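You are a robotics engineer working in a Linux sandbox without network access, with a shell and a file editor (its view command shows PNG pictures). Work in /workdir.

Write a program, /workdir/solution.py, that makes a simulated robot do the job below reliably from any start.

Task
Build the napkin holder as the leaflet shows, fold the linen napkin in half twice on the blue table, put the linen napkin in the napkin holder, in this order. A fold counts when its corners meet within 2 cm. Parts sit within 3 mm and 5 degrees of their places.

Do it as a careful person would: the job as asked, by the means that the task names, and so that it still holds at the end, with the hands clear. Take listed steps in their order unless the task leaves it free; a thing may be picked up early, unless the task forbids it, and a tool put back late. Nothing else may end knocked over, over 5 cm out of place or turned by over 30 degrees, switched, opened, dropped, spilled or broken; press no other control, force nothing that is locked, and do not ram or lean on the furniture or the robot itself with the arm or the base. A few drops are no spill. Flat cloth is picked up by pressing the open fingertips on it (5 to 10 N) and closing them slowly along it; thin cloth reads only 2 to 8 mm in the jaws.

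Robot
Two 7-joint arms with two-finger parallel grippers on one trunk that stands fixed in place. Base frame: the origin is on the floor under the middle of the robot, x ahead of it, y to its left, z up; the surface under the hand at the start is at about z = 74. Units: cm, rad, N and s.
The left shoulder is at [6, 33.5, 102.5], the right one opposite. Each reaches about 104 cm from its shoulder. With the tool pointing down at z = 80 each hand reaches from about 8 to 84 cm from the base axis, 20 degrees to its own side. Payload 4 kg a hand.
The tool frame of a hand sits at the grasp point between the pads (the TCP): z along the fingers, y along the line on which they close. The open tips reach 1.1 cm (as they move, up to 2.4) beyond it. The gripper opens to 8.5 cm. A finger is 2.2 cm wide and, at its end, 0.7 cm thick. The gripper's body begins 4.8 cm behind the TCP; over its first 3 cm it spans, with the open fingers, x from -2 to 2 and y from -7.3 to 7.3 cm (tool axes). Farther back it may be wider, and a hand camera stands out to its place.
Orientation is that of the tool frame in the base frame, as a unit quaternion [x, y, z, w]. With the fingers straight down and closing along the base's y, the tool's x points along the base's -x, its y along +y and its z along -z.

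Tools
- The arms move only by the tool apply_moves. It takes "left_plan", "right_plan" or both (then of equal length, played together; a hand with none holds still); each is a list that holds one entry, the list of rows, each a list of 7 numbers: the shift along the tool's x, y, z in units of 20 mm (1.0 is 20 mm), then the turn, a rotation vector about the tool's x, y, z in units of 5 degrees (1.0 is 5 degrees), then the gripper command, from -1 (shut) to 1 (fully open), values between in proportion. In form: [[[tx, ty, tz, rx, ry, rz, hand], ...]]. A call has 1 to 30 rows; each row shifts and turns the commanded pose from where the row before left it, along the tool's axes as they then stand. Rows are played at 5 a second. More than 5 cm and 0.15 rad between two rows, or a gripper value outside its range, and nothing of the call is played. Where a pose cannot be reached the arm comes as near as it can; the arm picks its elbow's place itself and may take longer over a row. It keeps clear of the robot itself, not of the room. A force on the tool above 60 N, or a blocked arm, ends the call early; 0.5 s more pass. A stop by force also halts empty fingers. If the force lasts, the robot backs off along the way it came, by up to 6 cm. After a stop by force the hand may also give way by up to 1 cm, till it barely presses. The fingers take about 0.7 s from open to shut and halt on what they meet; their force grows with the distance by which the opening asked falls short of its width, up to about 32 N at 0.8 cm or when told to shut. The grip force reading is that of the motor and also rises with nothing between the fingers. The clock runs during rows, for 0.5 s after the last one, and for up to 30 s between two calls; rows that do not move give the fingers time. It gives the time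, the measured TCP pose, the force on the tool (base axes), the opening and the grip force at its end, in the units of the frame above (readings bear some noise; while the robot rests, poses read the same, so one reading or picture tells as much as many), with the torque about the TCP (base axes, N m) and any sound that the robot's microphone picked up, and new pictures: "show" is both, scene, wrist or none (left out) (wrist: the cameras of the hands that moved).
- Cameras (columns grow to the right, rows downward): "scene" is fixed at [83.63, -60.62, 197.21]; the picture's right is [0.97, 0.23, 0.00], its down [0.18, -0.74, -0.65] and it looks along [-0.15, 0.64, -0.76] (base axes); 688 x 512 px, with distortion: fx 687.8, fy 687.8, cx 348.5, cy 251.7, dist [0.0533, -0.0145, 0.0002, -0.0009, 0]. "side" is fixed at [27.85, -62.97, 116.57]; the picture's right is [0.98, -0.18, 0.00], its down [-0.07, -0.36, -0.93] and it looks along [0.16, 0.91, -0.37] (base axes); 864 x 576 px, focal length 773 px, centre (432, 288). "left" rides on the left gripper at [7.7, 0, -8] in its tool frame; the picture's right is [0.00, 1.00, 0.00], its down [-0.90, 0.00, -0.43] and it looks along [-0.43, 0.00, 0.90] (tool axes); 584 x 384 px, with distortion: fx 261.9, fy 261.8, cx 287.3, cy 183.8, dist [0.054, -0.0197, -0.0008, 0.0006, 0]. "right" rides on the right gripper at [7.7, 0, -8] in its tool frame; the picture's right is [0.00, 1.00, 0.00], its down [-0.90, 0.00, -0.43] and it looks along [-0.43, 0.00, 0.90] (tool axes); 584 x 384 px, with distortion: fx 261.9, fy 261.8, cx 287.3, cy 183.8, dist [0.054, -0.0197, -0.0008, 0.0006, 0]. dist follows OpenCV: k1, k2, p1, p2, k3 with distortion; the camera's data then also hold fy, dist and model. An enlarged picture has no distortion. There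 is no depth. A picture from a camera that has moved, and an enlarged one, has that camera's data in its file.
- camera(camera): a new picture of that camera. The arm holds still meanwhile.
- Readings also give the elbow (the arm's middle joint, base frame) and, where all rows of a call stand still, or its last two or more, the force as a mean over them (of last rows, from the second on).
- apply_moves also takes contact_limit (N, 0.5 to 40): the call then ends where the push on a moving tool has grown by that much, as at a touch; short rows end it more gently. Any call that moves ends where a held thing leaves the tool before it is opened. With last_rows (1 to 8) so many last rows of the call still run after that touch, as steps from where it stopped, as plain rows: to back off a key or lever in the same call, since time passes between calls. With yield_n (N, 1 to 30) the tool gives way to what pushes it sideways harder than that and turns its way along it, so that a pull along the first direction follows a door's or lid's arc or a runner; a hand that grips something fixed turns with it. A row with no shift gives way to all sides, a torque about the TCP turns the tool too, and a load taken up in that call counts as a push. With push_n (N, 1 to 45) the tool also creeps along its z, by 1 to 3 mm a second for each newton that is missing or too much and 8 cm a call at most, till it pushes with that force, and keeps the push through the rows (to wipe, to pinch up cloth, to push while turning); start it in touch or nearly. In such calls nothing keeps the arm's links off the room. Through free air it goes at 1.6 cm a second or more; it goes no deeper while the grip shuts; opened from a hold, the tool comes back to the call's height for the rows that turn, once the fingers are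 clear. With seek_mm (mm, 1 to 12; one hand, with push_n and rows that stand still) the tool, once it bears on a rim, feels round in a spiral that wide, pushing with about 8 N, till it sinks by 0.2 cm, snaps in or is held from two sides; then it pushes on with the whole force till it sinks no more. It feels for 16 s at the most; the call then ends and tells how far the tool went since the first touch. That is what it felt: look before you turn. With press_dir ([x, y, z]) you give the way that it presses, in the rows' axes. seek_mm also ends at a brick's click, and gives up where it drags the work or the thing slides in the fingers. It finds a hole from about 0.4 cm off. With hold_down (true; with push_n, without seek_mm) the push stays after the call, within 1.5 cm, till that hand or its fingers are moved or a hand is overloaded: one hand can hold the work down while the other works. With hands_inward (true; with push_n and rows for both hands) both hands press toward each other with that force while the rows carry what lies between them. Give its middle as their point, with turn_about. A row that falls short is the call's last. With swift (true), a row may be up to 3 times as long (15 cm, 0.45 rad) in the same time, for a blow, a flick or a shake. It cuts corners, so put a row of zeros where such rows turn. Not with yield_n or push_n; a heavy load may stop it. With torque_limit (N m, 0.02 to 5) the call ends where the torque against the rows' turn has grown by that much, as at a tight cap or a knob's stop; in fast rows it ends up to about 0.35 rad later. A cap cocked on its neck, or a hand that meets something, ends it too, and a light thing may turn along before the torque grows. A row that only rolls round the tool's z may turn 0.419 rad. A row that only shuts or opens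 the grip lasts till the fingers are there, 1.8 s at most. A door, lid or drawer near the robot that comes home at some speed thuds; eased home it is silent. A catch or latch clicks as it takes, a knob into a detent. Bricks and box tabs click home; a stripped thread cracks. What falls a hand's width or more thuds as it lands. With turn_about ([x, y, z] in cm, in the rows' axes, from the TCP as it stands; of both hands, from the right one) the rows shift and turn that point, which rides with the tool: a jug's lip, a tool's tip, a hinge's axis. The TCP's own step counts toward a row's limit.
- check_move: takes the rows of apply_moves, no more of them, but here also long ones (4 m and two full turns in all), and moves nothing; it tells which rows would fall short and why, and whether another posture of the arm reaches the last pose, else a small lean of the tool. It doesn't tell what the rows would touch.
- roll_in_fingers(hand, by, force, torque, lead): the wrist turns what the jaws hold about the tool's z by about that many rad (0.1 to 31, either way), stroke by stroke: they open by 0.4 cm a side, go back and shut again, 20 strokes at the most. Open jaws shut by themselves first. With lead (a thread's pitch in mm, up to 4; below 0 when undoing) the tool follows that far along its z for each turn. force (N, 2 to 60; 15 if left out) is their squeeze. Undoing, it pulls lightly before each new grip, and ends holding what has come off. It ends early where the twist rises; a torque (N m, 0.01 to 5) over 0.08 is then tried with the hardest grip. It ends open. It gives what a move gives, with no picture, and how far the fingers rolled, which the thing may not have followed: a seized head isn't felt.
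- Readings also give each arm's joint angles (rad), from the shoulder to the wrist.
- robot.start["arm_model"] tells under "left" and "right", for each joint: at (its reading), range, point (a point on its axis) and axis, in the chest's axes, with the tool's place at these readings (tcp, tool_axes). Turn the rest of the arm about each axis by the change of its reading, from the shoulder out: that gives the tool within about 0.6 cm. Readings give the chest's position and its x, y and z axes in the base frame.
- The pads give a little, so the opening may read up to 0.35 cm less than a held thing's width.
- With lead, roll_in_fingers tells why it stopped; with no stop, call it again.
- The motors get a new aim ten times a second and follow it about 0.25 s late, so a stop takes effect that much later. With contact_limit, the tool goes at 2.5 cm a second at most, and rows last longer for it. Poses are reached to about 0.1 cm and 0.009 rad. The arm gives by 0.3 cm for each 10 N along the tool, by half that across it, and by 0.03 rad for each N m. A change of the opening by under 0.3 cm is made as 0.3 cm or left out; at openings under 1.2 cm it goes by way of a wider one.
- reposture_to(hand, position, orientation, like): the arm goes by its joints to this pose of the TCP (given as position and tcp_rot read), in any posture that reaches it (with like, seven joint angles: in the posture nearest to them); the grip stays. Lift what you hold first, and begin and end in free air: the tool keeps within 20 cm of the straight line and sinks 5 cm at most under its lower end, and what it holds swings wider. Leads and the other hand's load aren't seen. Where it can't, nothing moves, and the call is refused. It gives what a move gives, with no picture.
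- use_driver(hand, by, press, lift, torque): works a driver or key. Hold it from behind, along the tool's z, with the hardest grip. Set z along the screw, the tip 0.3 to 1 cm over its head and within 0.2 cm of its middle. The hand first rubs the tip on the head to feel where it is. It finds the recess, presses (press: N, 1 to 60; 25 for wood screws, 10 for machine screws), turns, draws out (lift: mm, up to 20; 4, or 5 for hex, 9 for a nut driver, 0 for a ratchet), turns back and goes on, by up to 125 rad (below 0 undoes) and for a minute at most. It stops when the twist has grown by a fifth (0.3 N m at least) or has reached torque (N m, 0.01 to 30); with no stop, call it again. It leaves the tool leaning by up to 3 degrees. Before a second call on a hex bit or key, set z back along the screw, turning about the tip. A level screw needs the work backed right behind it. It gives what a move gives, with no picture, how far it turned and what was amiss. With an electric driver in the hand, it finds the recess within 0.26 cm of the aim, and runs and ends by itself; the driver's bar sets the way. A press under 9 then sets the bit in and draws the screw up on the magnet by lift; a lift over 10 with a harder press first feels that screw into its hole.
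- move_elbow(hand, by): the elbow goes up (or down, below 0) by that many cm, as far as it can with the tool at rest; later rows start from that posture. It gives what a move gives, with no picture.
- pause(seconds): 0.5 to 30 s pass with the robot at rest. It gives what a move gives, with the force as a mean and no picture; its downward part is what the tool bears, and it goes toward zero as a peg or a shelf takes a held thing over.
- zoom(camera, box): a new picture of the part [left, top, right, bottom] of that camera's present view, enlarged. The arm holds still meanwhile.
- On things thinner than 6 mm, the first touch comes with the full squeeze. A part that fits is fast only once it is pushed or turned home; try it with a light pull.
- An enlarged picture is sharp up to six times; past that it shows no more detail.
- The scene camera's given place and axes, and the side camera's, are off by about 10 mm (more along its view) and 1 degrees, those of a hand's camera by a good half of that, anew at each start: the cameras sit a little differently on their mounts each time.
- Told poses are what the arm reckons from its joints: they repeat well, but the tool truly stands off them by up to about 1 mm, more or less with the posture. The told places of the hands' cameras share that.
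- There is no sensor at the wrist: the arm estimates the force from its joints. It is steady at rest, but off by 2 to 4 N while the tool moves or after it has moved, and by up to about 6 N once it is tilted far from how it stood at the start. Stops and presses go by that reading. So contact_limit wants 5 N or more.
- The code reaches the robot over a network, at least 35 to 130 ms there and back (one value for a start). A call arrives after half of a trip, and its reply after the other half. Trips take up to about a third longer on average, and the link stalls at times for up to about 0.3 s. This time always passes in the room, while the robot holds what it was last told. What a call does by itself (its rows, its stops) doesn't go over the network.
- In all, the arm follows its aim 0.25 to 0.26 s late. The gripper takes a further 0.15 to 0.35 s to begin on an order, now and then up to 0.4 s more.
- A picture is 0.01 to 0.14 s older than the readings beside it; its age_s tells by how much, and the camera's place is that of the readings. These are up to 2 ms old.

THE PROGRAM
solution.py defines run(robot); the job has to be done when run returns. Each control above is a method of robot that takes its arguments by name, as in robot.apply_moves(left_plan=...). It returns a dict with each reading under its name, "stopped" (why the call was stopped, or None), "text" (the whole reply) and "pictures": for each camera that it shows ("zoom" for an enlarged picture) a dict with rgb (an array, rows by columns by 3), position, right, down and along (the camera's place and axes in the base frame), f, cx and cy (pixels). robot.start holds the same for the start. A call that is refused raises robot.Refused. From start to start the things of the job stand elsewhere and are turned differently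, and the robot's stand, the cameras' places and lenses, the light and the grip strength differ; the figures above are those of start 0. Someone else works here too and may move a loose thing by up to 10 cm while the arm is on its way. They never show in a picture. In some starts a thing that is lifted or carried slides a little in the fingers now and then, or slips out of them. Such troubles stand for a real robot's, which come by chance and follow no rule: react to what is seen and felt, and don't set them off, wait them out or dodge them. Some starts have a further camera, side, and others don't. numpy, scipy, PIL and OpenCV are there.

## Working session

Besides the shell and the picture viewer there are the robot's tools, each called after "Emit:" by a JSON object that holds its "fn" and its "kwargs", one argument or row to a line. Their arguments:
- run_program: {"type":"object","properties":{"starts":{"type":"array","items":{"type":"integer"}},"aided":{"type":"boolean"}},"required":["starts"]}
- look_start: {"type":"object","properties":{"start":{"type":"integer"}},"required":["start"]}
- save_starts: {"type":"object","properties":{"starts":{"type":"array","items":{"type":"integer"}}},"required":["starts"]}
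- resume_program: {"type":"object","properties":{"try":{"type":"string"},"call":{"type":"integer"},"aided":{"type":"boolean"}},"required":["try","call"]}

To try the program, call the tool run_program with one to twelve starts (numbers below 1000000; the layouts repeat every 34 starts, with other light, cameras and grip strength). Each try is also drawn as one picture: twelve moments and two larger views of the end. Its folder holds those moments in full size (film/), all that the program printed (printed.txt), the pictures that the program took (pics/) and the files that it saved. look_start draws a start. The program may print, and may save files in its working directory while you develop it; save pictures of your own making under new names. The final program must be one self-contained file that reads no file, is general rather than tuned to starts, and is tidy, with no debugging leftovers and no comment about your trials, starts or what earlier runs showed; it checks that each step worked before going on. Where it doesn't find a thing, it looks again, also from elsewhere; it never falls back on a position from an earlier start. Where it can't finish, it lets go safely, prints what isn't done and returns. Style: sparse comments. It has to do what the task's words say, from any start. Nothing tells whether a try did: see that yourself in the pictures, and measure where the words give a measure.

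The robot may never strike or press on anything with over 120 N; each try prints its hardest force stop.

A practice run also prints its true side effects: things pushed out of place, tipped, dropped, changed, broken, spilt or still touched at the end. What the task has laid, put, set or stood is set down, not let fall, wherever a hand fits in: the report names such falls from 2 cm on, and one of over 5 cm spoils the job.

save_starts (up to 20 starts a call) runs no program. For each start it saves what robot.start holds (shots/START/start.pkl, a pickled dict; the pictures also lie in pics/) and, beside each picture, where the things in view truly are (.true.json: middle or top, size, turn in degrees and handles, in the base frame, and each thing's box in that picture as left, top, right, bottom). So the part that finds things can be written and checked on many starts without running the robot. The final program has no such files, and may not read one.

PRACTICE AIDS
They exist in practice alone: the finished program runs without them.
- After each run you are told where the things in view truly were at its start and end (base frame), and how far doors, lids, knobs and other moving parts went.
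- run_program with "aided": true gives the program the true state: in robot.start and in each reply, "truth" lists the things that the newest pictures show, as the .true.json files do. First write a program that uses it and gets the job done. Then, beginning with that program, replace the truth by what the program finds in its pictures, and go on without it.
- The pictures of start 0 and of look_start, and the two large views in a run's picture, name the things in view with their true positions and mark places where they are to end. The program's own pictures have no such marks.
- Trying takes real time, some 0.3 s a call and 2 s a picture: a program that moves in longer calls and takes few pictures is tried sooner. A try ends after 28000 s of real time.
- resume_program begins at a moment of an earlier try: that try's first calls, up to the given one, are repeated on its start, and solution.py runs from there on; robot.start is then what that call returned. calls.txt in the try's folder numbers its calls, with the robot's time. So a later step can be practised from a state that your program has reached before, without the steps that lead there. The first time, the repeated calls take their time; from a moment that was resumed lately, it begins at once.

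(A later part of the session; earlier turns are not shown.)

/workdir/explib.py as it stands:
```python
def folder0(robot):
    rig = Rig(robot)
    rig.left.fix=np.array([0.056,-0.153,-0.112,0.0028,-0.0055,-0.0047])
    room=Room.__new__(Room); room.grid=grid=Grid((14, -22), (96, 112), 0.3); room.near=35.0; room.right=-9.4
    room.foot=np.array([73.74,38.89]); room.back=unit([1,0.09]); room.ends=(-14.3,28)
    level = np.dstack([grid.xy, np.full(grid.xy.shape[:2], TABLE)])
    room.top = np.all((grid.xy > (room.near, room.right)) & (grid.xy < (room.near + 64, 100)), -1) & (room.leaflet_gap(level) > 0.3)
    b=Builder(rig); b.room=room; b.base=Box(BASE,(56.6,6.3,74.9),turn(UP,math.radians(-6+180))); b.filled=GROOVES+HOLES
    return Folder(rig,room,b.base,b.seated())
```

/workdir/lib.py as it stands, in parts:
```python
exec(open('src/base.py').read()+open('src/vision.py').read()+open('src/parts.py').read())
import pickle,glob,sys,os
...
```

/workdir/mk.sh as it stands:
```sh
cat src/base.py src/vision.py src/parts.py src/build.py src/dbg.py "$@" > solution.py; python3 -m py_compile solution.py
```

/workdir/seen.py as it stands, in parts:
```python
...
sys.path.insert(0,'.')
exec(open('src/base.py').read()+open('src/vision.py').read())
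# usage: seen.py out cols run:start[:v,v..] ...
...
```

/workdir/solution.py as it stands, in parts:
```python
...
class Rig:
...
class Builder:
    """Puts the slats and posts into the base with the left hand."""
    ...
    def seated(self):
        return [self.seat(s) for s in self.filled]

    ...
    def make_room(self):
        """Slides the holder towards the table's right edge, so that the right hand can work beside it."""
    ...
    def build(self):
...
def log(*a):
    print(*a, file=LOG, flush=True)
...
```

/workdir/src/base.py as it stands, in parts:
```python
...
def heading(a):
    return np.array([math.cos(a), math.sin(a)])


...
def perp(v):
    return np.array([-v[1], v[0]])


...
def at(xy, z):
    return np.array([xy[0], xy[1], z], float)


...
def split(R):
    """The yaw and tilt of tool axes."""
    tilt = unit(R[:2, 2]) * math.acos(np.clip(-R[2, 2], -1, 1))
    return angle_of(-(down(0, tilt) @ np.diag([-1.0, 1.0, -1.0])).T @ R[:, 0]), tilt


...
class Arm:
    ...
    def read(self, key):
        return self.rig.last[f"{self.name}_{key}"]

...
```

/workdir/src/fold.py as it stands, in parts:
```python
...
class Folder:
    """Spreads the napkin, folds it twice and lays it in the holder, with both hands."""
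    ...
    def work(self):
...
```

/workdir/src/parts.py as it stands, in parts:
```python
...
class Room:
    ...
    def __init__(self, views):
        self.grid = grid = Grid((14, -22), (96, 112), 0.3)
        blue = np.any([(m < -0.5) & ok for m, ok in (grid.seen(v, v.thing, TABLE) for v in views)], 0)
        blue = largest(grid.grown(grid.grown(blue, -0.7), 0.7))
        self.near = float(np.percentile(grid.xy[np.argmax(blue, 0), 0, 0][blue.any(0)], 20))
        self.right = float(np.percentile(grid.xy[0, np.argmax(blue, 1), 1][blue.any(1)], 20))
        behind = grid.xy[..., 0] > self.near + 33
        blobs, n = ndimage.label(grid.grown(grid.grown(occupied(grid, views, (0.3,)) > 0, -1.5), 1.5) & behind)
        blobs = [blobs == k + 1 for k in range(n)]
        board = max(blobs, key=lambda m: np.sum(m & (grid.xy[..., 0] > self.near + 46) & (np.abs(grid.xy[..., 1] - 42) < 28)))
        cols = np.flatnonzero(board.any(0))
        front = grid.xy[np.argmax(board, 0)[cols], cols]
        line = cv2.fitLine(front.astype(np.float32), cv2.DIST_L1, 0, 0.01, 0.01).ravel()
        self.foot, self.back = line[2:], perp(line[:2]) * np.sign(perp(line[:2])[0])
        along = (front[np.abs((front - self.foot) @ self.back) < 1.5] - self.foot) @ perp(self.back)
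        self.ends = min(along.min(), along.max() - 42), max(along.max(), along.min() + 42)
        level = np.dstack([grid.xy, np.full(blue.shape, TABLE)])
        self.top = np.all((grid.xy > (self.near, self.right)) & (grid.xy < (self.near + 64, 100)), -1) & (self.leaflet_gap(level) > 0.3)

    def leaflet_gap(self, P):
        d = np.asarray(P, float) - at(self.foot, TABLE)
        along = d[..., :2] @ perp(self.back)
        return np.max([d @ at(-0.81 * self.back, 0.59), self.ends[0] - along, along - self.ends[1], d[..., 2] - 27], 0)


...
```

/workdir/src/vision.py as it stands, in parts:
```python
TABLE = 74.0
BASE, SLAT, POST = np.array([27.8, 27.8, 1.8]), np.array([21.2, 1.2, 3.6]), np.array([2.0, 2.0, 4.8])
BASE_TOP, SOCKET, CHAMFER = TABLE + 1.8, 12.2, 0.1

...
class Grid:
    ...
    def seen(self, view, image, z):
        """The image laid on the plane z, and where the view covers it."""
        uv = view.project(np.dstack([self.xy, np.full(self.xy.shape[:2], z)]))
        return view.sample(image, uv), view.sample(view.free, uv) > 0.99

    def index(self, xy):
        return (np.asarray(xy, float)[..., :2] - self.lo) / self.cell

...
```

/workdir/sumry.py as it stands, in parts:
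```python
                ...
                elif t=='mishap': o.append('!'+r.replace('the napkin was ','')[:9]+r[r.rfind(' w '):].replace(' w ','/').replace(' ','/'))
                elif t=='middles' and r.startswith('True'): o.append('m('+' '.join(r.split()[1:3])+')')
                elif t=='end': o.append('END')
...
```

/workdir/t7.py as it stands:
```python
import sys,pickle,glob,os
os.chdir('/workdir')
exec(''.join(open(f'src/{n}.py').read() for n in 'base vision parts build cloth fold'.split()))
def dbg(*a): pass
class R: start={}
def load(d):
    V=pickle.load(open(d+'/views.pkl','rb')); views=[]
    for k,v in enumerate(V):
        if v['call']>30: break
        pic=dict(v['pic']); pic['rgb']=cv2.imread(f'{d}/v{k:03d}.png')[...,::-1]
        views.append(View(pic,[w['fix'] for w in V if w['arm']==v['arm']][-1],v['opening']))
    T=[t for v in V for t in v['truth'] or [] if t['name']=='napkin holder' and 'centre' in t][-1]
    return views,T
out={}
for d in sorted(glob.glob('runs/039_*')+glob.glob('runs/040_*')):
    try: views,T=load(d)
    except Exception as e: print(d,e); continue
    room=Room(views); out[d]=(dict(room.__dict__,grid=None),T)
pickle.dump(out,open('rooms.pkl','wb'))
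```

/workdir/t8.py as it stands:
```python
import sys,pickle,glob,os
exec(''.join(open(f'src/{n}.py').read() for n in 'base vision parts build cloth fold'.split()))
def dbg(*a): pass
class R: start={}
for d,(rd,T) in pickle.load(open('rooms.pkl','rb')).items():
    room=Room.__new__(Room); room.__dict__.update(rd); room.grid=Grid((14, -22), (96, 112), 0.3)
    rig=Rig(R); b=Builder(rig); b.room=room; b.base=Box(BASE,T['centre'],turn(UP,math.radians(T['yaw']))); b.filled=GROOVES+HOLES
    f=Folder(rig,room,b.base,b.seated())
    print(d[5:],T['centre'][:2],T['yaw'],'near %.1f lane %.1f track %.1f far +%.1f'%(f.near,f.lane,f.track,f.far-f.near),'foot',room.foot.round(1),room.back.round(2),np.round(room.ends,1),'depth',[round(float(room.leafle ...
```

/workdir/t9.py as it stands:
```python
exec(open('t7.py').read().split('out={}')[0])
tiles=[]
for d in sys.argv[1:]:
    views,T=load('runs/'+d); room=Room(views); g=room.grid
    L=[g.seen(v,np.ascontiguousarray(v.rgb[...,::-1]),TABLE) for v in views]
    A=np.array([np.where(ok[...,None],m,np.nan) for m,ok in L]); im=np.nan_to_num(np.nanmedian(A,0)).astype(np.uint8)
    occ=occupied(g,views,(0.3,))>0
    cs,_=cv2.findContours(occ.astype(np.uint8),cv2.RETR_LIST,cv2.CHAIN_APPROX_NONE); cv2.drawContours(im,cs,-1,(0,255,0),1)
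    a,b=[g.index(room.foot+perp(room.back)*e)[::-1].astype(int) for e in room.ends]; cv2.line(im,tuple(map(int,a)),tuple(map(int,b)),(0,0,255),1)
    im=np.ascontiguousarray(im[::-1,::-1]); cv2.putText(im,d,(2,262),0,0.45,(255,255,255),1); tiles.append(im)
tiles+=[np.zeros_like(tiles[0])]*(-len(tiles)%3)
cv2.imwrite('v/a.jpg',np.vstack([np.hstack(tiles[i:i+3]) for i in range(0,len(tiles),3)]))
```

View /workdir/v/a.jpg

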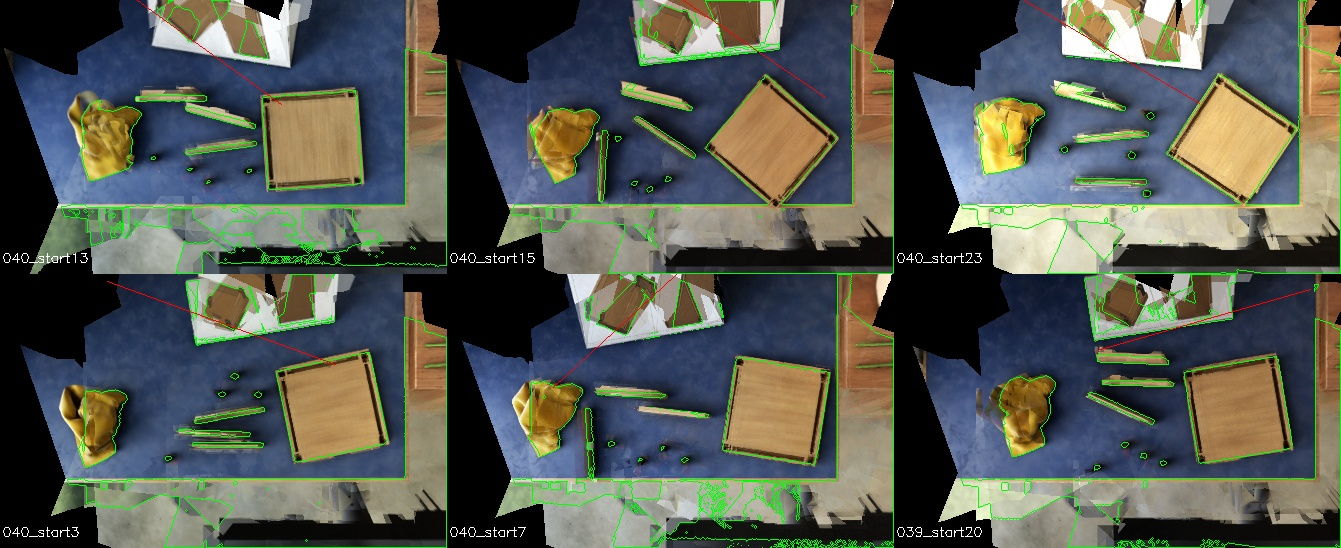

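```bash
cd /workdir; python3 - <<'E'
s=open('src/parts.py').read()
a=s.index("        behind = grid.xy[..., 0] > self.near + 33"); b=s.index("        level = np.dstack")
s=s[:a]+"        self.foot, self.back = self.find_leaflet(views, blue)\n"+s[b:]
s=s.replace('''    def leaflet_gap(self, P):
        d = np.asarray(P, float) - at(self.foot, TABLE)
        along = d[..., :2] @ perp(self.back)
        return np.max([d @ at(-0.81 * self.back, 0.59), self.ends[0] - along, along - self.ends[1], d[..., 2] - 27], 0)
''','''    def find_leaflet(self, views, blue):
        """The middle of the leaflet's foot, a bright edge of known length, and the way that it leans."""
        grid = self.grid
        layers = [grid.seen(v, v.colour[..., 0].copy(), TABLE) for v in views]
        red = np.ma.median(np.ma.array([m for m, _ in layers], mask=[~ok for _, ok in layers]), 0)
        paper = np.clip((red - np.ma.median(red[blue])) / 6, 0, 1).filled(0.3).astype(np.float32)
        xy = np.stack(np.mgrid[-50:51, -90:91], -1) * grid.cell
        angles, scores = np.arange(-0.4, 0.4, 0.02), []
        for a in angles:
            deep, wide = xy @ heading(a), np.abs(xy @ perp(heading(a))) - LEAFLET / 2
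            zones = [(0, 1.5, wide < 0, 1), (0, 7, wide < 0, 1), (-1.5, 0, wide < 0, -1), (0, 2, (wide > 0) & (wide < 3), -0.4)]
            masks = [((deep > lo) & (deep < hi) & side, weight) for lo, hi, side, weight in zones]
            scores.append(cv2.filter2D(paper, -1, sum(m * w / m.sum() for m, w in masks)))
        likely = (np.abs(grid.xy[..., 0] - self.near - 44) < 14) & (np.abs(grid.xy[..., 1] - 45) < 25)
        k, i, j = np.unravel_index(np.argmax(np.array(scores) - 9 * ~likely), (len(angles), *blue.shape))
        return grid.xy[i, j], heading(angles[k])

    def leaflet_gap(self, P):
        d = np.asarray(P, float) - at(self.foot, TABLE)
        return np.max([d @ at(-0.81 * self.back, 0.59), np.abs(d[..., :2] @ perp(self.back)) - LEAFLET / 2, d[..., 2] - 27], 0)
''')
open('src/parts.py','w').write(s)
v=open('src/vision.py').read()
v=v.replace("BASE_TOP, SOCKET, CHAMFER = TABLE + 1.8, 12.2, 0.1","BASE_TOP, SOCKET, CHAMFER, LEAFLET = TABLE + 1.8, 12.2, 0.1, 42.5")
open('src/vision.py','w').write(v)
t=open('t9.py').read().replace("for e in room.ends","for e in (-21.2,21.2)").replace("tiles.append(im)","tiles.append(cv2.resize(im[:170],None,fx=0.7,fy=0.7,interpolation=cv2.INTER_AREA))").replace("%3","%5").replace("i+3","i+5").replace("len(tiles),3","len(tiles),5").replace("(2,262)","(2,160)").replace("cv2.drawContours(im,cs,-1,(0,255,0),1)","pass").replace("(0,0,255),1)","(0,0,255),2)")
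open('t9.py','w').write(t)
t=open('t8.py').read().replace("np.round(room.ends,1),","")
open('t8.py','w').write(t)
E
time python3 t9.py $(cd runs; ls -d 039_* 040_start{7,23,61} 015_*) 2>&1 | grep -v -i -E "warn|np.array"; python3 t7.py; python3 t8.py | cut -c1-150
```

```text
039_start0 [56.6, 6.3] -6.0 near 34.5 lane 24.6 track 30.0 far +36.0 foot [73.4 45.8] [1.   0.08] depth [40.0, 37.4]
039_start13 [53.2, 15.9] 3.0 near 33.9 lane 37.5 track 38.5 far +37.5 foot [78.8 45.5] [ 0.99 -0.16] depth [43.2, 48.5]
039_start15 [53.0, 14.7] 140.0 near 34.5 lane 43.8 track 44.8 far +37.5 foot [79.1 32.9] [0.99 0.12] depth [42.9, 38.9]
039_start16 [49.5, 8.9] 158.0 near 29.4 lane 30.0 track 31.0 far +37.5 foot [70.4 52.4] [ 1.   -0.02] depth [40.6, 41.2]
039_start19 [47.9, 11.1] 51.0 near 29.4 lane 33.6 track 34.6 far +37.5 foot [73.1 38.3] [1.   0.04] depth [43.8, 42.5]
039_start20 [55.2, 9.0] -80.0 near 34.5 lane 29.6 track 30.6 far +37.5 foot [79.4 31.1] [0.99 0.16] depth [44.4, 39.1]
039_start25 [52.5, 7.8] 92.0 near 34.5 lane 25.7 track 30.0 far +37.5 foot [75.8 43.1] [ 1.   -0.04] depth [40.7, 42.1]
039_start27 [43.5, 12.9] -117.0 near 24.3 lane 34.6 track 35.6 far +37.5 foot [68.  44.6] [1.   0.06] depth [44.2, 42.2]
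039_start3 [55.9, 12.4] -78.0 near 34.5 lane 33.9 track 34.9 far +37.5 foot [78.5 32.3] [0.99 0.16] depth [43.0, 37.8]
039_start33 [53.6, 3.5] 15.0 near 34.5 lane 23.5 track 29.5 far +37.5 foot [78.5 42.5] [ 1.  -0.1] depth [42.5, 45.8]
039_start8 [45.4, 16.2] -85.0 near 29.4 lane 34.3 track 35.3 far +37.5 foot [73.1 47.9] [1.  0.1] depth [44.7, 41.4]
039_start9 [51.3, 14.3] -86.0 near 34.5 lane 32.1 track 33.1 far +37.5 foot [75.8 52.4] [1. 0.] depth [41.3, 41.3]
040_start0 [56.6, 6.3] -6.0 near 34.5 lane 24.6 track 30.0 far +36.0 foot [73.4 45.8] [1.   0.08] depth [40.0, 37.4]
040_start13 [53.1, 7.3] 0.0 near 34.2 lane 24.2 track 30.0 far +37.5 foot [79.1 45.8] [ 0.99 -0.16] depth [41.8, 47.1]
040_start15 [53.7, 12.3] 138.0 near 34.5 lane 36.4 track 37.4 far +37.5 foot [79.1 32.9] [0.99 0.12] depth [43.7, 39.8]
040_start16 [49.5, 8.9] 158.0 near 29.4 lane 30.0 track 31.0 far +37.5 foot [70.4 52.1] [ 1.   -0.02] depth [40.6, 41.2]
040_start19 [48.0, 11.2] 50.0 near 29.4 lane 33.8 track 34.8 far +37.5 foot [73.1 38.3] [1.   0.04] depth [43.8, 42.5]
040_start20 [54.4, 3.8] -88.0 near 34.5 lane 21.2 track 27.2 far +37.5 foot [79.4 31.1] [0.99 0.16] depth [45.0, 39.7]
040_start23 [53.8, 10.8] -34.0 near 34.2 lane 34.1 track 35.1 far +37.5 foot [77.6 41. ] [ 0.99 -0.12] depth [42.4, 46.3]
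040_start25 [52.5, 6.8] 91.0 near 34.2 lane 23.9 track 29.9 far +37.5 foot [76.1 43.1] [ 1.   -0.04] depth [41.3, 42.7]
040_start3 [55.6, 9.0] -83.0 near 34.5 lane 30.0 track 31.0 far +37.5 foot [78.5 32.3] [0.99 0.16] depth [43.6, 38.4]
040_start33 [53.6, 3.5] 15.0 near 34.5 lane 23.5 track 29.5 far +37.5 foot [78.5 42.5] [ 1.  -0.1] depth [42.5, 45.8]
040_start61 [43.7, 13.1] -118.0 near 24.6 lane 34.9 track 35.9 far +37.5 foot [68.3 44.3] [1.   0.04] depth [44.0, 42.7]
040_start7 [54.8, 13.5] 81.0 near 33.6 lane 32.4 track 33.4 far +37.5 foot [77.3 49.4] [0.98 0.18] depth [45.9, 39.9]
real	0m24.258s
user	0m23.790s
sys	0m1.714s
```

View /workdir/v/a.jpg

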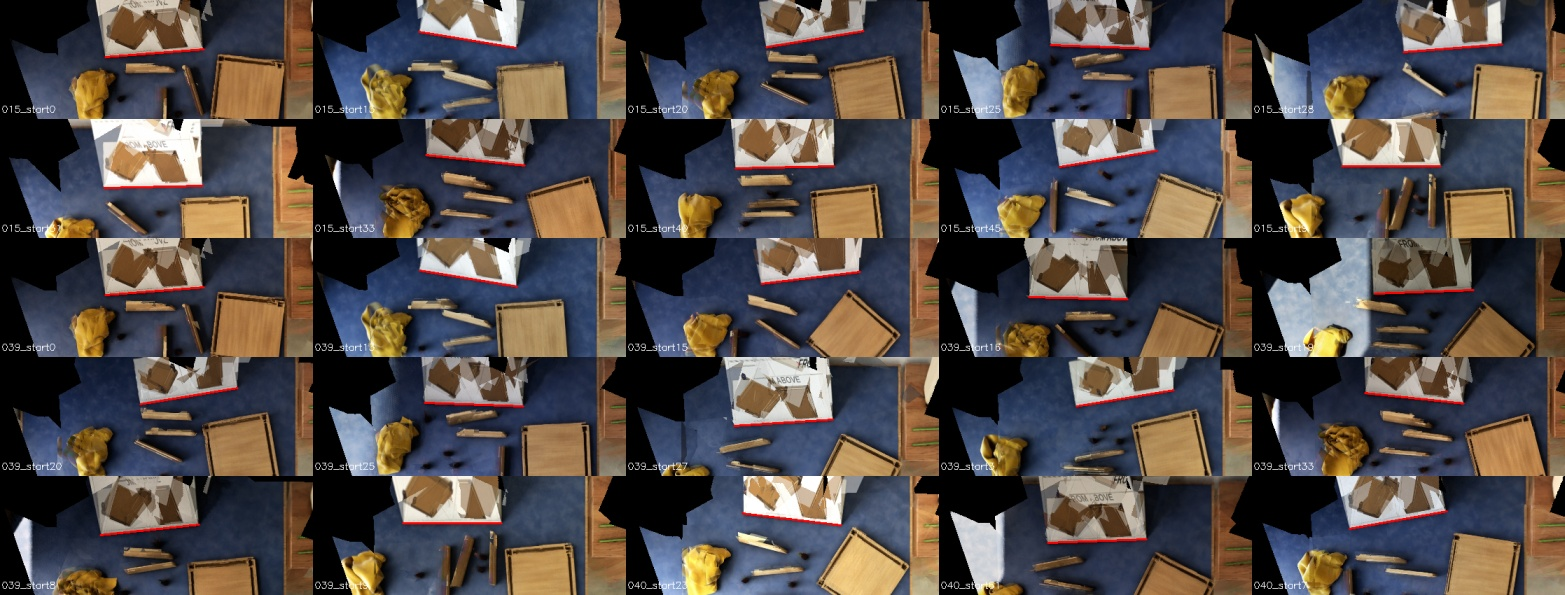

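```bash
cd /workdir; sed -i 's/room.foot=np.array(\[73.74,38.89\])/room.foot=np.array([73.4,45.8])/' explib.py; cat > exp.py <<'E'
import os
def ticket(tag):
    for k in range(100):
        try: os.mkdir(f'/tmp/ticket_{tag}_{k}'); return k
        except OSError: pass
def run(robot):
    global LIMIT, SWEEPS
    rig=Rig(robot); v=ticket('045'); log('variant',v,time.ctime())
    SWEEPS=[(0.9,2.0),(0.45,2.0),(1.6,1.2)]; SWEEPS=SWEEPS[v%3:]+SWEEPS[:v%3]
    try:
        b=Builder(rig); b.build(); b.make_room()
        f=Folder(rig,b.room,b.base,b.seated()); log('lane',round(f.lane,1),round(f.near,1),round(f.far-f.near,1),time.ctime())
        LIMIT=rig.last['t']+290
        f.work()
    except Exception: log(traceback.format_exc())
    log('DONE',time.ctime())
E
sh mk.sh src/cloth.py src/fold.py exp.py; python3 -m pyflakes solution.py 2>/dev/null | head; python3 -c "import solution"; rm -f log.txt
```

```text
(no output)
```

Emit:
{"fn": "run_program", "kwargs": {
  "starts": [0,3,13,15,16,19,20,25,33,61,23,28],
  "aided": true
}}

```text
start 0: the program ran to its end; ended at 629 s after 325 calls; force stops 0; side effects: none; picture: runs/045_start0/film.png
truly, at the start (base frame, cm): napkin holder middle [56.6, 6.3, 74.9], turned -6.0 degrees; corner post middle [38.2, 51.1, 76.4], turned 84.0 degrees; corner post middle [47.1, 35.6, 76.4], turned -125.0 degrees; corner post middle [53.5, 60.1, 76.4], turned 125.0 degrees; corner post middle [42.2, 47.5, 76.4], turned -111.0 degrees; side slat middle [56.8, 28.4, 75.8], turned -163.0 degrees; side slat middle [47.7, 41.4, 75.8], turned 179.0 degrees; side slat middle [65.4, 47.4, 75.8], turned -89.0 degrees; linen napkin middle [57.0, 71.2, 76.2], its own corners [[57.9, 68.5, 74.6], [64.5, 63.5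, 74.9], [65.4, 71.6, 77.6], [42.3, 77.5, 74.2]], 24% lying open; blue table top [68.5, 49.0, 74.0], turned 180.0 degrees; napkin holder top [56.6, 6.3, 75.8], turned -6.0 degrees
truly, at the end (base frame, cm): napkin holder middle [56.6, 6.3, 74.9], turned -6.0 degrees; corner post middle [43.2, -4.5, 77.0], turned 84.0 degrees; corner post middle [45.8, 19.7, 77.0], turned -96.0 degrees; corner post middle [67.4, -7.2, 77.0], turned 84.0 degrees; corner post middle [70.0, 17.1, 77.0], turned -96.0 degrees; side slat middle [68.7, 5.0, 76.7], turned -96.0 degrees; side slat middle [58.0, 18.4, 76.7], turned 174.0 degrees; side slat middle [44.5, 7.6, 76.7], turned -96.0 degrees; linen napkin middle [60.9, 46.2, 74.9], its own corners [[65.6, 61.4, 75.7], [62.9, 27.4, 74.3], [53.8, 49.0, 75.8], [47.0, 61.9, 74.1]], 35% lying open; blue table top [68.5, 49.0, 74.0], turned 180.0 degrees; napkin holder top [56.6, 6.3, 75.8], turned -6.0 degrees; leaflet middle [82.6, 46.7, 87.3], turned -85.0 degrees

start 3: the program ran to its end; ended at 569 s after 286 calls; force stops 0; side effects: none; picture: runs/045_start3/film.png
truly, at the start (base frame, cm): napkin holder middle [55.9, 12.4, 74.9], turned -78.0 degrees; corner post middle [65.3, 41.4, 76.4], turned -143.0 degrees; corner post middle [40.8, 61.2, 76.4], turned -53.0 degrees; corner post middle [59.9, 45.1, 76.4], turned -68.0 degrees; corner post middle [59.7, 34.3, 76.4], turned 40.0 degrees; side slat middle [48.3, 47.6, 75.8], turned -93.0 degrees; side slat middle [44.8, 43.6, 75.8], turned -91.0 degrees; side slat middle [53.5, 43.0, 75.8], turned -80.0 degrees; linen napkin middle [52.5, 81.9, 76.2], its own corners [[54.8, 78.7, 74.2], [61.4, 77.3, 74.4], [58.7, 82.7, 79.0], [38.1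, 86.2, 74.3]], 23% lying open; blue table top [68.5, 49.0, 74.0], turned 180.0 degrees; napkin holder top [55.9, 12.4, 75.8], turned -78.0 degrees
truly, at the end (base frame, cm): napkin holder middle [54.9, 9.3, 74.9], turned -84.0 degrees; corner post middle [65.7, 22.8, 77.0], turned -174.0 degrees; corner post middle [44.2, -4.2, 77.0], turned -83.0 degrees; corner post middle [41.5, 20.0, 77.0], turned -83.0 degrees; corner post middle [68.5, -1.5, 77.0], turned 6.0 degrees; side slat middle [56.4, -2.8, 76.7], turned -174.0 degrees; side slat middle [53.6, 21.4, 76.7], turned -174.0 degrees; side slat middle [67.1, 10.7, 76.7], turned -83.0 degrees; linen napkin middle [55.1, 45.8, 74.2], its own corners [[71.7, 31.9, 75.3], [37.6, 28.8, 74.1], [38.9, 64.4, 74.1], [68.0, 62.3, 74.9]], 87% lying open; blue table top [68.5, 49.0, 74.0], turned 180.0 degrees; napkin holder top [54.9, 9.3, 75.8], turned -84.0 degrees; leaflet middle [87.7, 33.8, 87.3], turned -81.0 degrees
truly, parts that move: radio volume knob turns from 0 (shut) to 270 (open) degrees: 0 at the start, 0 to 0 on the way, 0 at the end
Starting over: a pinch came up empty
Starting over: a pinch came up empty

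start 13: the program ran to its end; ended at 212 s after 117 calls; force stops 0; side effects: none; picture: runs/045_start13/film.png
truly, at the start (base frame, cm): napkin holder middle [53.9, 18.4, 74.9], turned 4.0 degrees; corner post middle [48.6, 65.4, 76.4], turned -29.0 degrees; corner post middle [41.6, 49.1, 76.4], turned -176.0 degrees; corner post middle [44.8, 37.0, 76.4], turned -172.0 degrees; corner post middle [45.2, 54.5, 76.4], turned 30.0 degrees; side slat middle [51.6, 45.5, 75.8], turned -82.0 degrees; side slat middle [60.7, 45.5, 75.8], turned -105.0 degrees; side slat middle [66.4, 60.6, 75.8], turned 90.0 degrees; linen napkin middle [55.6, 78.3, 76.1], its own corners [[57.9, 75.5, 74.5], [64.0, 72.2, 75.1], [58.6, 79.4, 78.7], [41.8, 85.1, 74.3]], 25% lying open; blue table top [68.5, 49.0, 74.0], turned 180.0 degrees; napkin holder top [53.9, 18.4, 75.8], turned 4.0 degrees
truly, at the end (base frame, cm): napkin holder middle [53.9, 18.4, 74.9], turned 4.0 degrees; corner post middle [48.6, 65.4, 76.4], turned -29.0 degrees; corner post middle [41.6, 49.1, 76.4], turned -176.0 degrees; corner post middle [44.8, 37.0, 76.4], turned -172.0 degrees; corner post middle [45.2, 54.5, 76.4], turned 30.0 degrees; side slat middle [41.8, 17.5, 76.7], turned -86.0 degrees; side slat middle [60.8, 45.5, 75.8], turned -106.0 degrees; side slat middle [66.2, 18.2, 77.2], turned 94.0 degrees; linen napkin middle [55.6, 78.3, 76.1], its own corners [[57.9, 75.5, 74.5], [64.0, 72.2, 75.1], [58.6, 79.4, 78.7], [41.8, 85.1, 74.3]], 25% lying open; blue table top [68.5, 49.0, 74.0], turned 180.0 degrees; napkin holder top [53.9, 18.4, 75.8], turned 4.0 degrees; leaflet middle [88.4, 44.1, 87.3], turned -99.0 degrees

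start 15: the program ran to its end; ended at 600 s after 308 calls; force stops 0; side effects: none; picture: runs/045_start15/film.png
truly, at the start (base frame, cm): napkin holder middle [53.1, 14.8, 74.9], turned 139.0 degrees; corner post middle [39.2, 50.8, 76.4], turned -148.0 degrees; corner post middle [42.5, 45.4, 76.4], turned 177.0 degrees; corner post middle [41.2, 55.5, 76.4], turned -107.0 degrees; corner post middle [54.4, 60.3, 76.4], turned 107.0 degrees; side slat middle [54.8, 46.3, 75.8], turned 57.0 degrees; side slat middle [46.3, 65.1, 75.8], turned 177.0 degrees; side slat middle [65.7, 48.8, 75.8], turned 76.0 degrees; linen napkin middle [54.7, 76.0, 76.0], its own corners [[56.5, 72.1, 74.1], [63.3, 69.0, 74.9], [61.3, 79.0, 76.3], [41.0, 79.4, 74.1]], 22% lying open; blue table top [68.5, 49.0, 74.0], turned 180.0 degrees; napkin holder top [53.1, 14.8, 75.8], turned 139.0 degrees
truly, at the end (base frame, cm): napkin holder middle [53.7, 12.5, 74.9], turned 138.0 degrees; corner post middle [52.8, 29.8, 77.0], turned -132.0 degrees; corner post middle [54.6, -4.6, 77.0], turned 138.0 degrees; corner post middle [71.0, 13.4, 77.0], turned -132.0 degrees; corner post middle [36.5, 11.7, 77.0], turned 138.0 degrees; side slat middle [44.7, 20.7, 76.7], turned 48.0 degrees; side slat middle [45.5, 3.5, 76.7], turned 138.0 degrees; side slat middle [62.8, 4.4, 76.7], turned 48.0 degrees; linen napkin middle [55.9, 50.2, 74.5], its own corners [[43.0, 38.5, 74.1], [71.0, 37.9, 76.6], [66.4, 67.1, 74.3], [36.7, 63.5, 74.4]], 64% lying open; blue table top [68.5, 49.0, 74.0], turned 180.0 degrees; napkin holder top [53.7, 12.5, 75.8], turned 138.0 degrees; leaflet middle [88.3, 34.2, 87.3], turned -83.0 degrees
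Starting over: a pinch came up empty
Starting over: a pinch came up empty

start 16: the program ran to its end; ended at 550 s after 285 calls; force stops 0; side effects: none; picture: runs/045_start16/film.png
truly, at the start (base frame, cm): napkin holder middle [49.5, 8.9, 74.9], turned 158.0 degrees; corner post middle [54.8, 35.9, 76.4], turned -135.0 degrees; corner post middle [39.3, 55.0, 76.4], turned -9.0 degrees; corner post middle [59.2, 30.1, 76.4], turned 111.0 degrees; corner post middle [56.0, 42.9, 76.4], turned -124.0 degrees; side slat middle [51.5, 54.1, 75.8], turned -133.0 degrees; side slat middle [36.5, 39.3, 75.8], turned -111.0 degrees; side slat middle [61.5, 47.0, 75.8], turned -89.0 degrees; linen napkin middle [50.5, 72.8, 75.8], its own corners [[52.6, 70.7, 75.1], [58.5, 66.8, 74.6], [49.1, 65.2, 74.1], [37.3, 81.3, 74.2]], 27% lying open; blue table top [63.5, 49.0, 74.0], turned 180.0 degrees; napkin holder top [49.5, 8.9, 75.8], turned 158.0 degrees; leaflet middle [80.0, 52.1, 87.3], turned -91.0 degrees
truly, at the end (base frame, cm): napkin holder middle [49.5, 8.9, 74.9], turned 158.0 degrees; corner post middle [33.6, 2.2, 77.0], turned -112.0 degrees; corner post middle [42.8, 24.8, 77.0], turned -22.0 degrees; corner post middle [56.2, -7.0, 77.0], turned 68.0 degrees; corner post middle [65.4, 15.6, 77.0], turned -114.0 degrees; side slat middle [38.2, 13.5, 76.7], turned -112.0 degrees; side slat middle [60.8, 4.3, 76.7], turned -112.0 degrees; side slat middle [44.8, -2.4, 76.7], turned -22.0 degrees; linen napkin middle [56.7, 51.7, 74.6], its own corners [[59.8, 64.9, 74.8], [62.2, 31.6, 74.1], [58.5, 59.6, 74.2], [44.9, 59.2, 74.8]], 37% lying open; blue table top [63.5, 49.0, 74.0], turned 180.0 degrees; napkin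 holder top [49.5, 8.9, 75.8], turned 158.0 degrees; leaflet middle [80.0, 52.1, 87.3], turned -91.0 degrees
Starting over: a pinch came up empty
Starting over: the hanging corner was missed

start 19: the program ran to its end; ended at 527 s after 279 calls; force stops 0; side effects: none; picture: runs/045_start19/film.png
truly, at the start (base frame, cm): napkin holder middle [48.1, 11.2, 74.9], turned 50.0 degrees; corner post middle [44.4, 42.9, 76.4], turned -178.0 degrees; corner post middle [45.0, 38.8, 76.4], turned -88.0 degrees; corner post middle [62.6, 34.1, 76.4], turned -52.0 degrees; corner post middle [42.7, 61.8, 76.4], turned 17.0 degrees; side slat middle [49.7, 49.3, 75.8], turned -95.0 degrees; side slat middle [56.0, 46.7, 75.8], turned -92.0 degrees; side slat middle [65.3, 56.1, 75.8], turned 81.0 degrees; linen napkin middle [48.8, 78.3, 76.2], its own corners [[50.7, 74.8, 74.1], [56.7, 71.4, 74.2], [57.5, 78.8, 77.4], [34.8, 83.5, 74.1]], 21% lying open; blue table top [63.5, 49.0, 74.0], turned 180.0 degrees; napkin holder top [48.1, 11.2, 75.8], turned 50.0 degrees
truly, at the end (base frame, cm): napkin holder middle [48.1, 11.2, 74.9], turned 50.0 degrees; corner post middle [30.9, 9.7, 77.0], turned 139.0 degrees; corner post middle [46.7, 28.4, 77.0], turned -40.0 degrees; corner post middle [65.3, 12.7, 77.0], turned -40.0 degrees; corner post middle [49.6, -6.0, 77.0], turned 49.0 degrees; side slat middle [40.2, 1.9, 76.7], turned -40.0 degrees; side slat middle [56.0, 20.6, 76.7], turned -40.0 degrees; side slat middle [38.8, 19.1, 76.7], turned 50.0 degrees; linen napkin middle [47.6, 51.5, 74.2], its own corners [[30.6, 34.6, 74.7], [31.8, 69.6, 74.1], [61.4, 68.3, 75.4], [57.9, 33.9, 74.7]], 88% lying open; blue table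 top [63.5, 49.0, 74.0], turned 180.0 degrees; napkin holder top [48.1, 11.2, 75.8], turned 50.0 degrees
Starting over: the napkin was not carried as planned

start 20: the program ran to its end; ended at 567 s after 290 calls; force stops 0; side effects: none; picture: runs/045_start20/film.png
truly, at the start (base frame, cm): napkin holder middle [55.3, 9.0, 74.9], turned -80.0 degrees; corner post middle [39.3, 31.2, 76.4], turned 121.0 degrees; corner post middle [41.5, 37.0, 76.4], turned 162.0 degrees; corner post middle [44.7, 42.6, 76.4], turned -137.0 degrees; corner post middle [38.1, 51.0, 76.4], turned -76.0 degrees; side slat middle [69.9, 40.4, 75.8], turned -92.0 degrees; side slat middle [55.8, 43.8, 75.8], turned 66.0 degrees; side slat middle [63.2, 38.9, 75.8], turned -92.0 degrees; linen napkin middle [55.9, 71.8, 75.9], its own corners [[58.5, 69.6, 74.3], [65.6, 66.3, 74.6], [62.7, 72.4, 78.8], [41.2, 76.6, 74.4]], 24% lying open; blue table top [68.5, 44.0, 74.0], turned -180.0 degrees; napkin holder top [55.3, 9.0, 75.8], turned -80.0 degrees
truly, at the end (base frame, cm): napkin holder middle [54.6, 3.7, 74.9], turned -87.0 degrees; corner post middle [43.1, -9.2, 77.0], turned 93.0 degrees; corner post middle [66.0, 16.6, 77.0], turned -177.0 degrees; corner post middle [67.5, -7.8, 77.0], turned -177.0 degrees; corner post middle [41.7, 15.1, 77.0], turned -87.0 degrees; side slat middle [53.9, 15.9, 76.7], turned -177.0 degrees; side slat middle [55.3, -8.5, 76.7], turned 3.0 degrees; side slat middle [66.7, 4.4, 76.7], turned -86.0 degrees; linen napkin middle [55.7, 41.2, 74.1], its own corners [[39.5, 23.0, 74.1], [68.9, 24.5, 75.4], [67.3, 59.2, 74.6], [38.0, 58.0, 74.1]], 92% lying open; blue table top [68.5, 44.0, 74.0], turned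 -180.0 degrees; napkin holder top [54.6, 3.7, 75.8], turned -87.0 degrees; leaflet middle [88.9, 32.7, 87.3], turned -81.0 degrees

start 25: the program ran to its end; ended at 542 s after 292 calls; force stops 0; side effects: none; picture: runs/045_start25/film.png
truly, at the start (base frame, cm): napkin holder middle [52.5, 7.8, 74.9], turned 92.0 degrees; corner post middle [69.0, 63.0, 76.4], turned 11.0 degrees; corner post middle [49.6, 50.2, 76.4], turned 30.0 degrees; corner post middle [49.1, 63.2, 76.4], turned -106.0 degrees; corner post middle [54.6, 54.0, 76.4], turned 4.0 degrees; side slat middle [47.1, 30.9, 75.8], turned 177.0 degrees; side slat middle [62.5, 39.7, 75.8], turned -92.0 degrees; side slat middle [69.3, 43.3, 75.8], turned 100.0 degrees; linen napkin middle [59.2, 75.6, 76.3], its own corners [[60.0, 72.8, 74.1], [66.2, 68.7, 74.1], [68.3, 74.2, 77.5], [45.7, 83.7, 74.1]], 23% lying open; blue table top [68.5, 49.0, 74.0], turned 180.0 degrees; napkin holder top [52.5, 7.8, 75.8], turned 92.0 degrees
truly, at the end (base frame, cm): napkin holder middle [52.5, 6.7, 74.9], turned 91.0 degrees; corner post middle [64.9, -5.3, 77.0], turned 1.0 degrees; corner post middle [40.5, -5.7, 77.0], turned 1.0 degrees; corner post middle [40.0, 18.7, 77.0], turned -89.0 degrees; corner post middle [64.4, 19.1, 77.0], turned 1.0 degrees; side slat middle [52.2, 18.9, 76.7], turned -179.0 degrees; side slat middle [40.2, 6.5, 76.7], turned -89.0 degrees; side slat middle [52.7, -5.5, 76.7], turned -179.0 degrees; linen napkin middle [55.6, 43.0, 74.1], its own corners [[39.1, 24.5, 74.5], [37.6, 60.0, 74.1], [68.4, 60.7, 76.1], [68.5, 27.4, 75.0]], 91% lying open; blue table top [68.5, 49.0, 74.0], turned 180.0 degrees; napkin holder top [52.5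, 6.7, 75.8], turned 91.0 degrees; leaflet middle [85.4, 42.6, 87.3], turned -92.0 degrees
Starting over: the hanging corner was missed

start 33: the program ran to its end; ended at 273 s after 175 calls; force stops 0; side effects: none; picture: runs/045_start33/film.png
truly, at the start (base frame, cm): napkin holder middle [53.6, 3.5, 74.9], turned 15.0 degrees; corner post middle [39.9, 31.8, 76.4], turned -111.0 degrees; corner post middle [50.4, 59.3, 76.4], turned 177.0 degrees; corner post middle [51.1, 28.2, 76.4], turned -33.0 degrees; corner post middle [47.6, 38.5, 76.4], turned -146.0 degrees; side slat middle [55.0, 46.3, 75.8], turned -95.0 degrees; side slat middle [61.7, 36.5, 75.8], turned -97.0 degrees; side slat middle [67.7, 45.1, 75.8], turned -99.0 degrees; linen napkin middle [57.6, 72.1, 75.8], its own corners [[59.8, 70.4, 74.9], [65.8, 66.8, 75.0], [54.2, 63.5, 74.1], [45.7, 81.2, 74.3]], 28% lying open; blue table top [68.5, 44.0, 74.0], turned 180.0 degrees; napkin holder top [53.6, 3.5, 75.8], turned 15.0 degrees
truly, at the end (base frame, cm): napkin holder middle [53.6, 3.5, 74.9], turned 15.0 degrees; corner post middle [54.8, 25.1, 75.0], turned -86.0 degrees; corner post middle [44.9, -11.4, 77.0], turned -165.0 degrees; corner post middle [38.6, 12.2, 77.0], turned -75.0 degrees; corner post middle [68.5, -5.2, 77.0], turned -165.0 degrees; side slat middle [65.3, 6.6, 76.7], turned -75.0 degrees; side slat middle [41.8, 0.4, 76.7], turned -75.0 degrees; side slat middle [50.5, 15.3, 76.7], turned -165.0 degrees; linen napkin middle [57.6, 72.1, 75.8], its own corners [[59.8, 70.4, 74.9], [65.8, 66.8, 75.0], [54.2, 63.5, 74.1], [45.7, 81.2, 74.3]], 28% lying open; blue table top [68.5, 44.0, 74.0], turned 180.0 degrees; napkin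 holder top [53.6, 3.5, 75.8], turned 15.0 degrees

start 61: the program ran to its end; ended at 371 s after 210 calls; force stops 0; side effects: linen napkin on the floor; picture: runs/045_start61/film.png
truly, at the start (base frame, cm): napkin holder middle [43.9, 13.1, 74.9], turned -117.0 degrees; corner post middle [30.8, 56.5, 76.4], turned -78.0 degrees; corner post middle [30.5, 36.5, 76.4], turned -36.0 degrees; corner post middle [33.4, 64.0, 76.4], turned 119.0 degrees; corner post middle [39.1, 60.0, 76.4], turned -13.0 degrees; side slat middle [43.2, 53.6, 75.8], turned -86.0 degrees; side slat middle [48.9, 56.4, 75.8], turned -100.0 degrees; side slat middle [57.6, 60.2, 75.8], turned -79.0 degrees; linen napkin middle [40.7, 84.2, 75.8], its own corners [[42.9, 82.4, 74.0], [49.6, 78.5, 74.6], [47.5, 84.4, 77.3], [26.2, 91.2, 74.4]], 25% lying open; blue table top [58.5, 54.0, 74.0], turned 180.0 degrees; napkin holder top [43.9, 13.1, 75.8], turned -117.0 degrees; leaflet middle [77.4, 44.5, 87.3], turned -87.0 degrees
truly, at the end (base frame, cm): napkin holder middle [43.5, 12.7, 74.9], turned -117.0 degrees; corner post middle [59.9, 18.0, 77.0], turned -118.0 degrees; corner post middle [27.1, 7.4, 77.0], turned -27.0 degrees; corner post middle [48.9, -3.7, 77.0], turned 153.0 degrees; corner post middle [38.2, 29.2, 77.0], turned -27.0 degrees; side slat middle [49.1, 23.6, 76.7], turned -27.0 degrees; side slat middle [54.4, 7.2, 76.7], turned -117.0 degrees; side slat middle [38.0, 1.9, 76.7], turned -27.0 degrees; linen napkin middle [10.1, 62.7, 1.0], its own corners [[4.5, 77.7, 0.5], [24.9, 59.5, 0.3], [-0.9, 47.4, 0.1], [0.5, 78.9, 0.3]], 41% lying open; blue table top [58.5, 54.0, 74.0], turned 180.0 degrees; napkin holder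 top [43.5, 12.7, 75.8], turned -117.0 degrees; leaflet middle [77.4, 44.5, 87.3], turned -87.0 degrees
Starting over: the napkin was not carried as planned

start 23: the program ran to its end; ended at 600 s after 323 calls; force stops 0; side effects: none; picture: runs/045_start23/film.png
truly, at the start (base frame, cm): napkin holder middle [53.8, 10.8, 74.9], turned -34.0 degrees; corner post middle [38.1, 36.0, 76.4], turned -7.0 degrees; corner post middle [61.2, 34.9, 76.4], turned 123.0 degrees; corner post middle [49.4, 40.4, 76.4], turned -125.0 degrees; corner post middle [51.2, 60.5, 76.4], turned -147.0 degrees; side slat middle [41.6, 46.9, 75.8], turned 89.0 degrees; side slat middle [65.8, 53.0, 75.8], turned -104.0 degrees; side slat middle [54.8, 46.3, 75.8], turned -85.0 degrees; linen napkin middle [57.5, 76.1, 75.9], its own corners [[58.5, 72.6, 74.2], [64.7, 69.2, 74.6], [63.8, 76.8, 78.3], [43.6, 84.8, 74.1]], 25% lying open; blue table top [68.5, 49.0, 74.0], turned 180.0 degrees; napkin holder top [53.8, 10.8, 75.8], turned -34.0 degrees
truly, at the end (base frame, cm): napkin holder middle [53.8, 10.8, 74.9], turned -34.0 degrees; corner post middle [70.7, 14.2, 77.0], turned -33.0 degrees; corner post middle [50.4, 27.7, 77.0], turned 147.0 degrees; corner post middle [57.2, -6.1, 77.0], turned -123.0 degrees; corner post middle [36.9, 7.4, 77.0], turned -123.0 degrees; side slat middle [43.6, 17.5, 76.7], turned 56.0 degrees; side slat middle [63.9, 4.0, 76.7], turned -124.0 degrees; side slat middle [60.5, 21.0, 76.7], turned -34.0 degrees; linen napkin middle [55.2, 50.3, 74.1], its own corners [[37.7, 67.8, 74.1], [67.8, 67.7, 75.8], [67.5, 32.9, 75.1], [37.8, 32.8, 74.1]], 92% lying open; blue table top [68.5, 49.0, 74.0], turned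 180.0 degrees; napkin holder top [53.8, 10.8, 75.8], turned -34.0 degrees; leaflet middle [86.7, 39.5, 87.3], turned -96.0 degrees
truly, parts that move: radio volume knob turns from 0 (shut) to 270 (open) degrees: 0 at the start, 0 to 0 on the way, 0 at the end

start 28: the program ran to its end; ended at 552 s after 279 calls; force stops 0; side effects: none; picture: runs/045_start28/film.png
truly, at the start (base frame, cm): napkin holder middle [52.6, 3.4, 74.9], turned 85.0 degrees; corner post middle [61.9, 59.2, 76.4], turned 17.0 degrees; corner post middle [41.6, 27.3, 76.4], turned 25.0 degrees; corner post middle [59.5, 23.3, 76.4], turned -21.0 degrees; corner post middle [46.3, 29.7, 76.4], turned 143.0 degrees; side slat middle [45.2, 43.3, 75.8], turned -78.0 degrees; side slat middle [60.7, 38.1, 75.8], turned -123.0 degrees; side slat middle [37.7, 57.2, 75.8], turned 80.0 degrees; linen napkin middle [54.7, 71.0, 76.0], its own corners [[56.5, 67.1, 74.1], [63.3, 64.0, 74.9], [61.3, 74.0, 76.3], [41.0, 74.4, 74.1]], 22% lying open; blue table top [68.5, 44.0, 74.0], turned 180.0 degrees; napkin holder top [52.6, 3.4, 75.8], turned 85.0 degrees
truly, at the end (base frame, cm): napkin holder middle [52.6, 3.4, 74.9], turned 85.0 degrees; corner post middle [63.6, -9.9, 77.0], turned -6.0 degrees; corner post middle [41.6, 16.7, 77.0], turned -5.0 degrees; corner post middle [65.9, 14.4, 77.0], turned -5.0 degrees; corner post middle [39.3, -7.6, 77.0], turned 85.0 degrees; side slat middle [51.4, -8.7, 76.7], turned -5.0 degrees; side slat middle [53.7, 15.6, 76.7], turned 175.0 degrees; side slat middle [40.5, 4.6, 76.7], turned 85.0 degrees; linen napkin middle [56.0, 43.3, 74.1], its own corners [[68.7, 26.5, 75.8], [39.0, 25.5, 74.1], [38.9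, 60.9, 74.1], [68.0, 60.8, 74.6]], 91% lying open; blue table top [68.5, 44.0, 74.0], turned 180.0 degrees; napkin holder top [52.6, 3.4, 75.8], turned 85.0 degrees; leaflet middle [85.2, 26.6, 87.3], turned -85.0 degrees
truly, parts that move: radio volume knob turns from 0 (shut) to 270 (open) degrees: 0 at the start, 0 to 0 on the way, 0 at the end
```

```bash
cd /workdir; python3 - <<'E'
s=open('sumry.py').read()
s=s.replace("""elif t=='middles' and r.startswith('True'): o.append('m('+' '.join(r.split()[1:3])+')')""","""elif t=='sweep': o.append('~'+r.split(',')[0][1:])
                elif t=='flat': o.append('FLAT')""")
open('sumry.py','w').write(s)
E
python3 sumry.py 045 s; grep -h DONE runs/045_start*/log.txt | cut -c16-24 | tr '\n' ' '
```

```text
0 variant 6 lane 24.5 34.5 36.0 v29:0.25 S v35:0.37 ~0.9 v37:0.32 S v44:0.35 ~0.45 v46:0.32 S v53:0.27 v55:0.33 S v61:0.42 ~1.6 the napkin could not be folded
3 variant 10 lane 28.3 34.5 37.5 Tr4 Tr4 Tr4 v30:0.23 S v36:0.42 ~0.45 v38:0.78 D !a pinch c/0.2/0.0 v40:0.83 D ~1.6 v42:0.78 D ~0.9 v44:0.83 S !a pinch c/0.03/2.0 v46:0.82 D ~0.45 v48:0.81 D ~1.6 v50:0.84 D ~0.9 the napkin could not be folded
13 variant 3 Tr4 Tr4 Tr4 le: the holder is not complete
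15 variant 5 lane 36.8 34.5 37.5 Tr4 Tr4 Tr4 v30:0.22 S !a pinch c/0.0/8.52 v32:0.23 S v39:0.34 ~1.6 v41:0.41 S !a pinch c/0.0/1.16 v43:0.41 S v49:0.47 ~0.9 v51:0.84 S v56:0.42 ~0.45 the napkin could not be folded
16 variant 2 lane 30.5 29.4 37.5 v29:0.28 S v35:0.42 ~1.6 v37:0.39 S !a pinch c/0.0/1.2 v39:0.39 S !the hangi/0.19/0.03 v45:0.23 S v51:0.41 ~0.9 the napkin could not be folded
19 variant 4 lane 33.8 29.4 37.5 v29:0.22 S v36:0.32 ~0.45 v38:0.79 D ~1.6 v40:0.91 D ~0.9 v42:0.90 D ~0.45 v44:0.92 D ~1.6 v46:0.91 D ~0.9 v48:0.92 D !not carri/0.0/0.17 the napkin could not be folded
20 variant 7 lane 20.5 34.5 37.5 v30:0.23 S v36:0.68 v38:0.76 D ~0.45 v40:0.90 D ~1.6 v42:0.91 D ~0.9 v44:0.91 D ~0.45 v46:0.91 D ~1.6 v48:0.92 D ~0.9 v50:0.91 D ~0.45 the napkin could not be folded
23 variant 0 lane 33.1 33.9 37.5 v41:0.26 S v46:0.46 ~0.9 v48:0.74 D ~0.45 v50:0.76 D ~1.6 v52:0.75 D ~0.9 v54:0.79 S v59:0.45 v61:0.54 D ~0.45 v63:0.92 D ~1.6 the napkin could not be folded
25 variant 11 lane 23.0 34.5 37.5 v30:0.24 S v36:0.38 ~1.6 v38:0.47 S !the hangi/0.19/0.0 v45:0.23 S v51:0.33 ~0.9 v53:0.81 D ~0.45 the napkin could not be folded
28 variant 9 lane 21.5 34.5 37.5 v29:0.22 S v35:0.52 v37:0.65 D ~0.9 v39:0.99 D ~0.45 v41:0.90 D ~1.6 v43:0.90 D ~0.9 v45:0.90 D ~0.45 v47:0.86 D ~1.6 v49:0.91 D ~0.9 the napkin could not be folded
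33 variant 1 le: the holder is not complete
61 variant 8 lane 34.0 24.6 37.5 v35:0.25 S Tr !not carri/0.21/0.23 Tr Tr v42:0.05 S : the napkin lies out of reach
 16:35:44  16:16:11  16:34:47  16:33:29  16:30:48  16:30:35  16:32:50  16:33:31  16:30:11  16:31:27  16:17:21  16:22:05 
```

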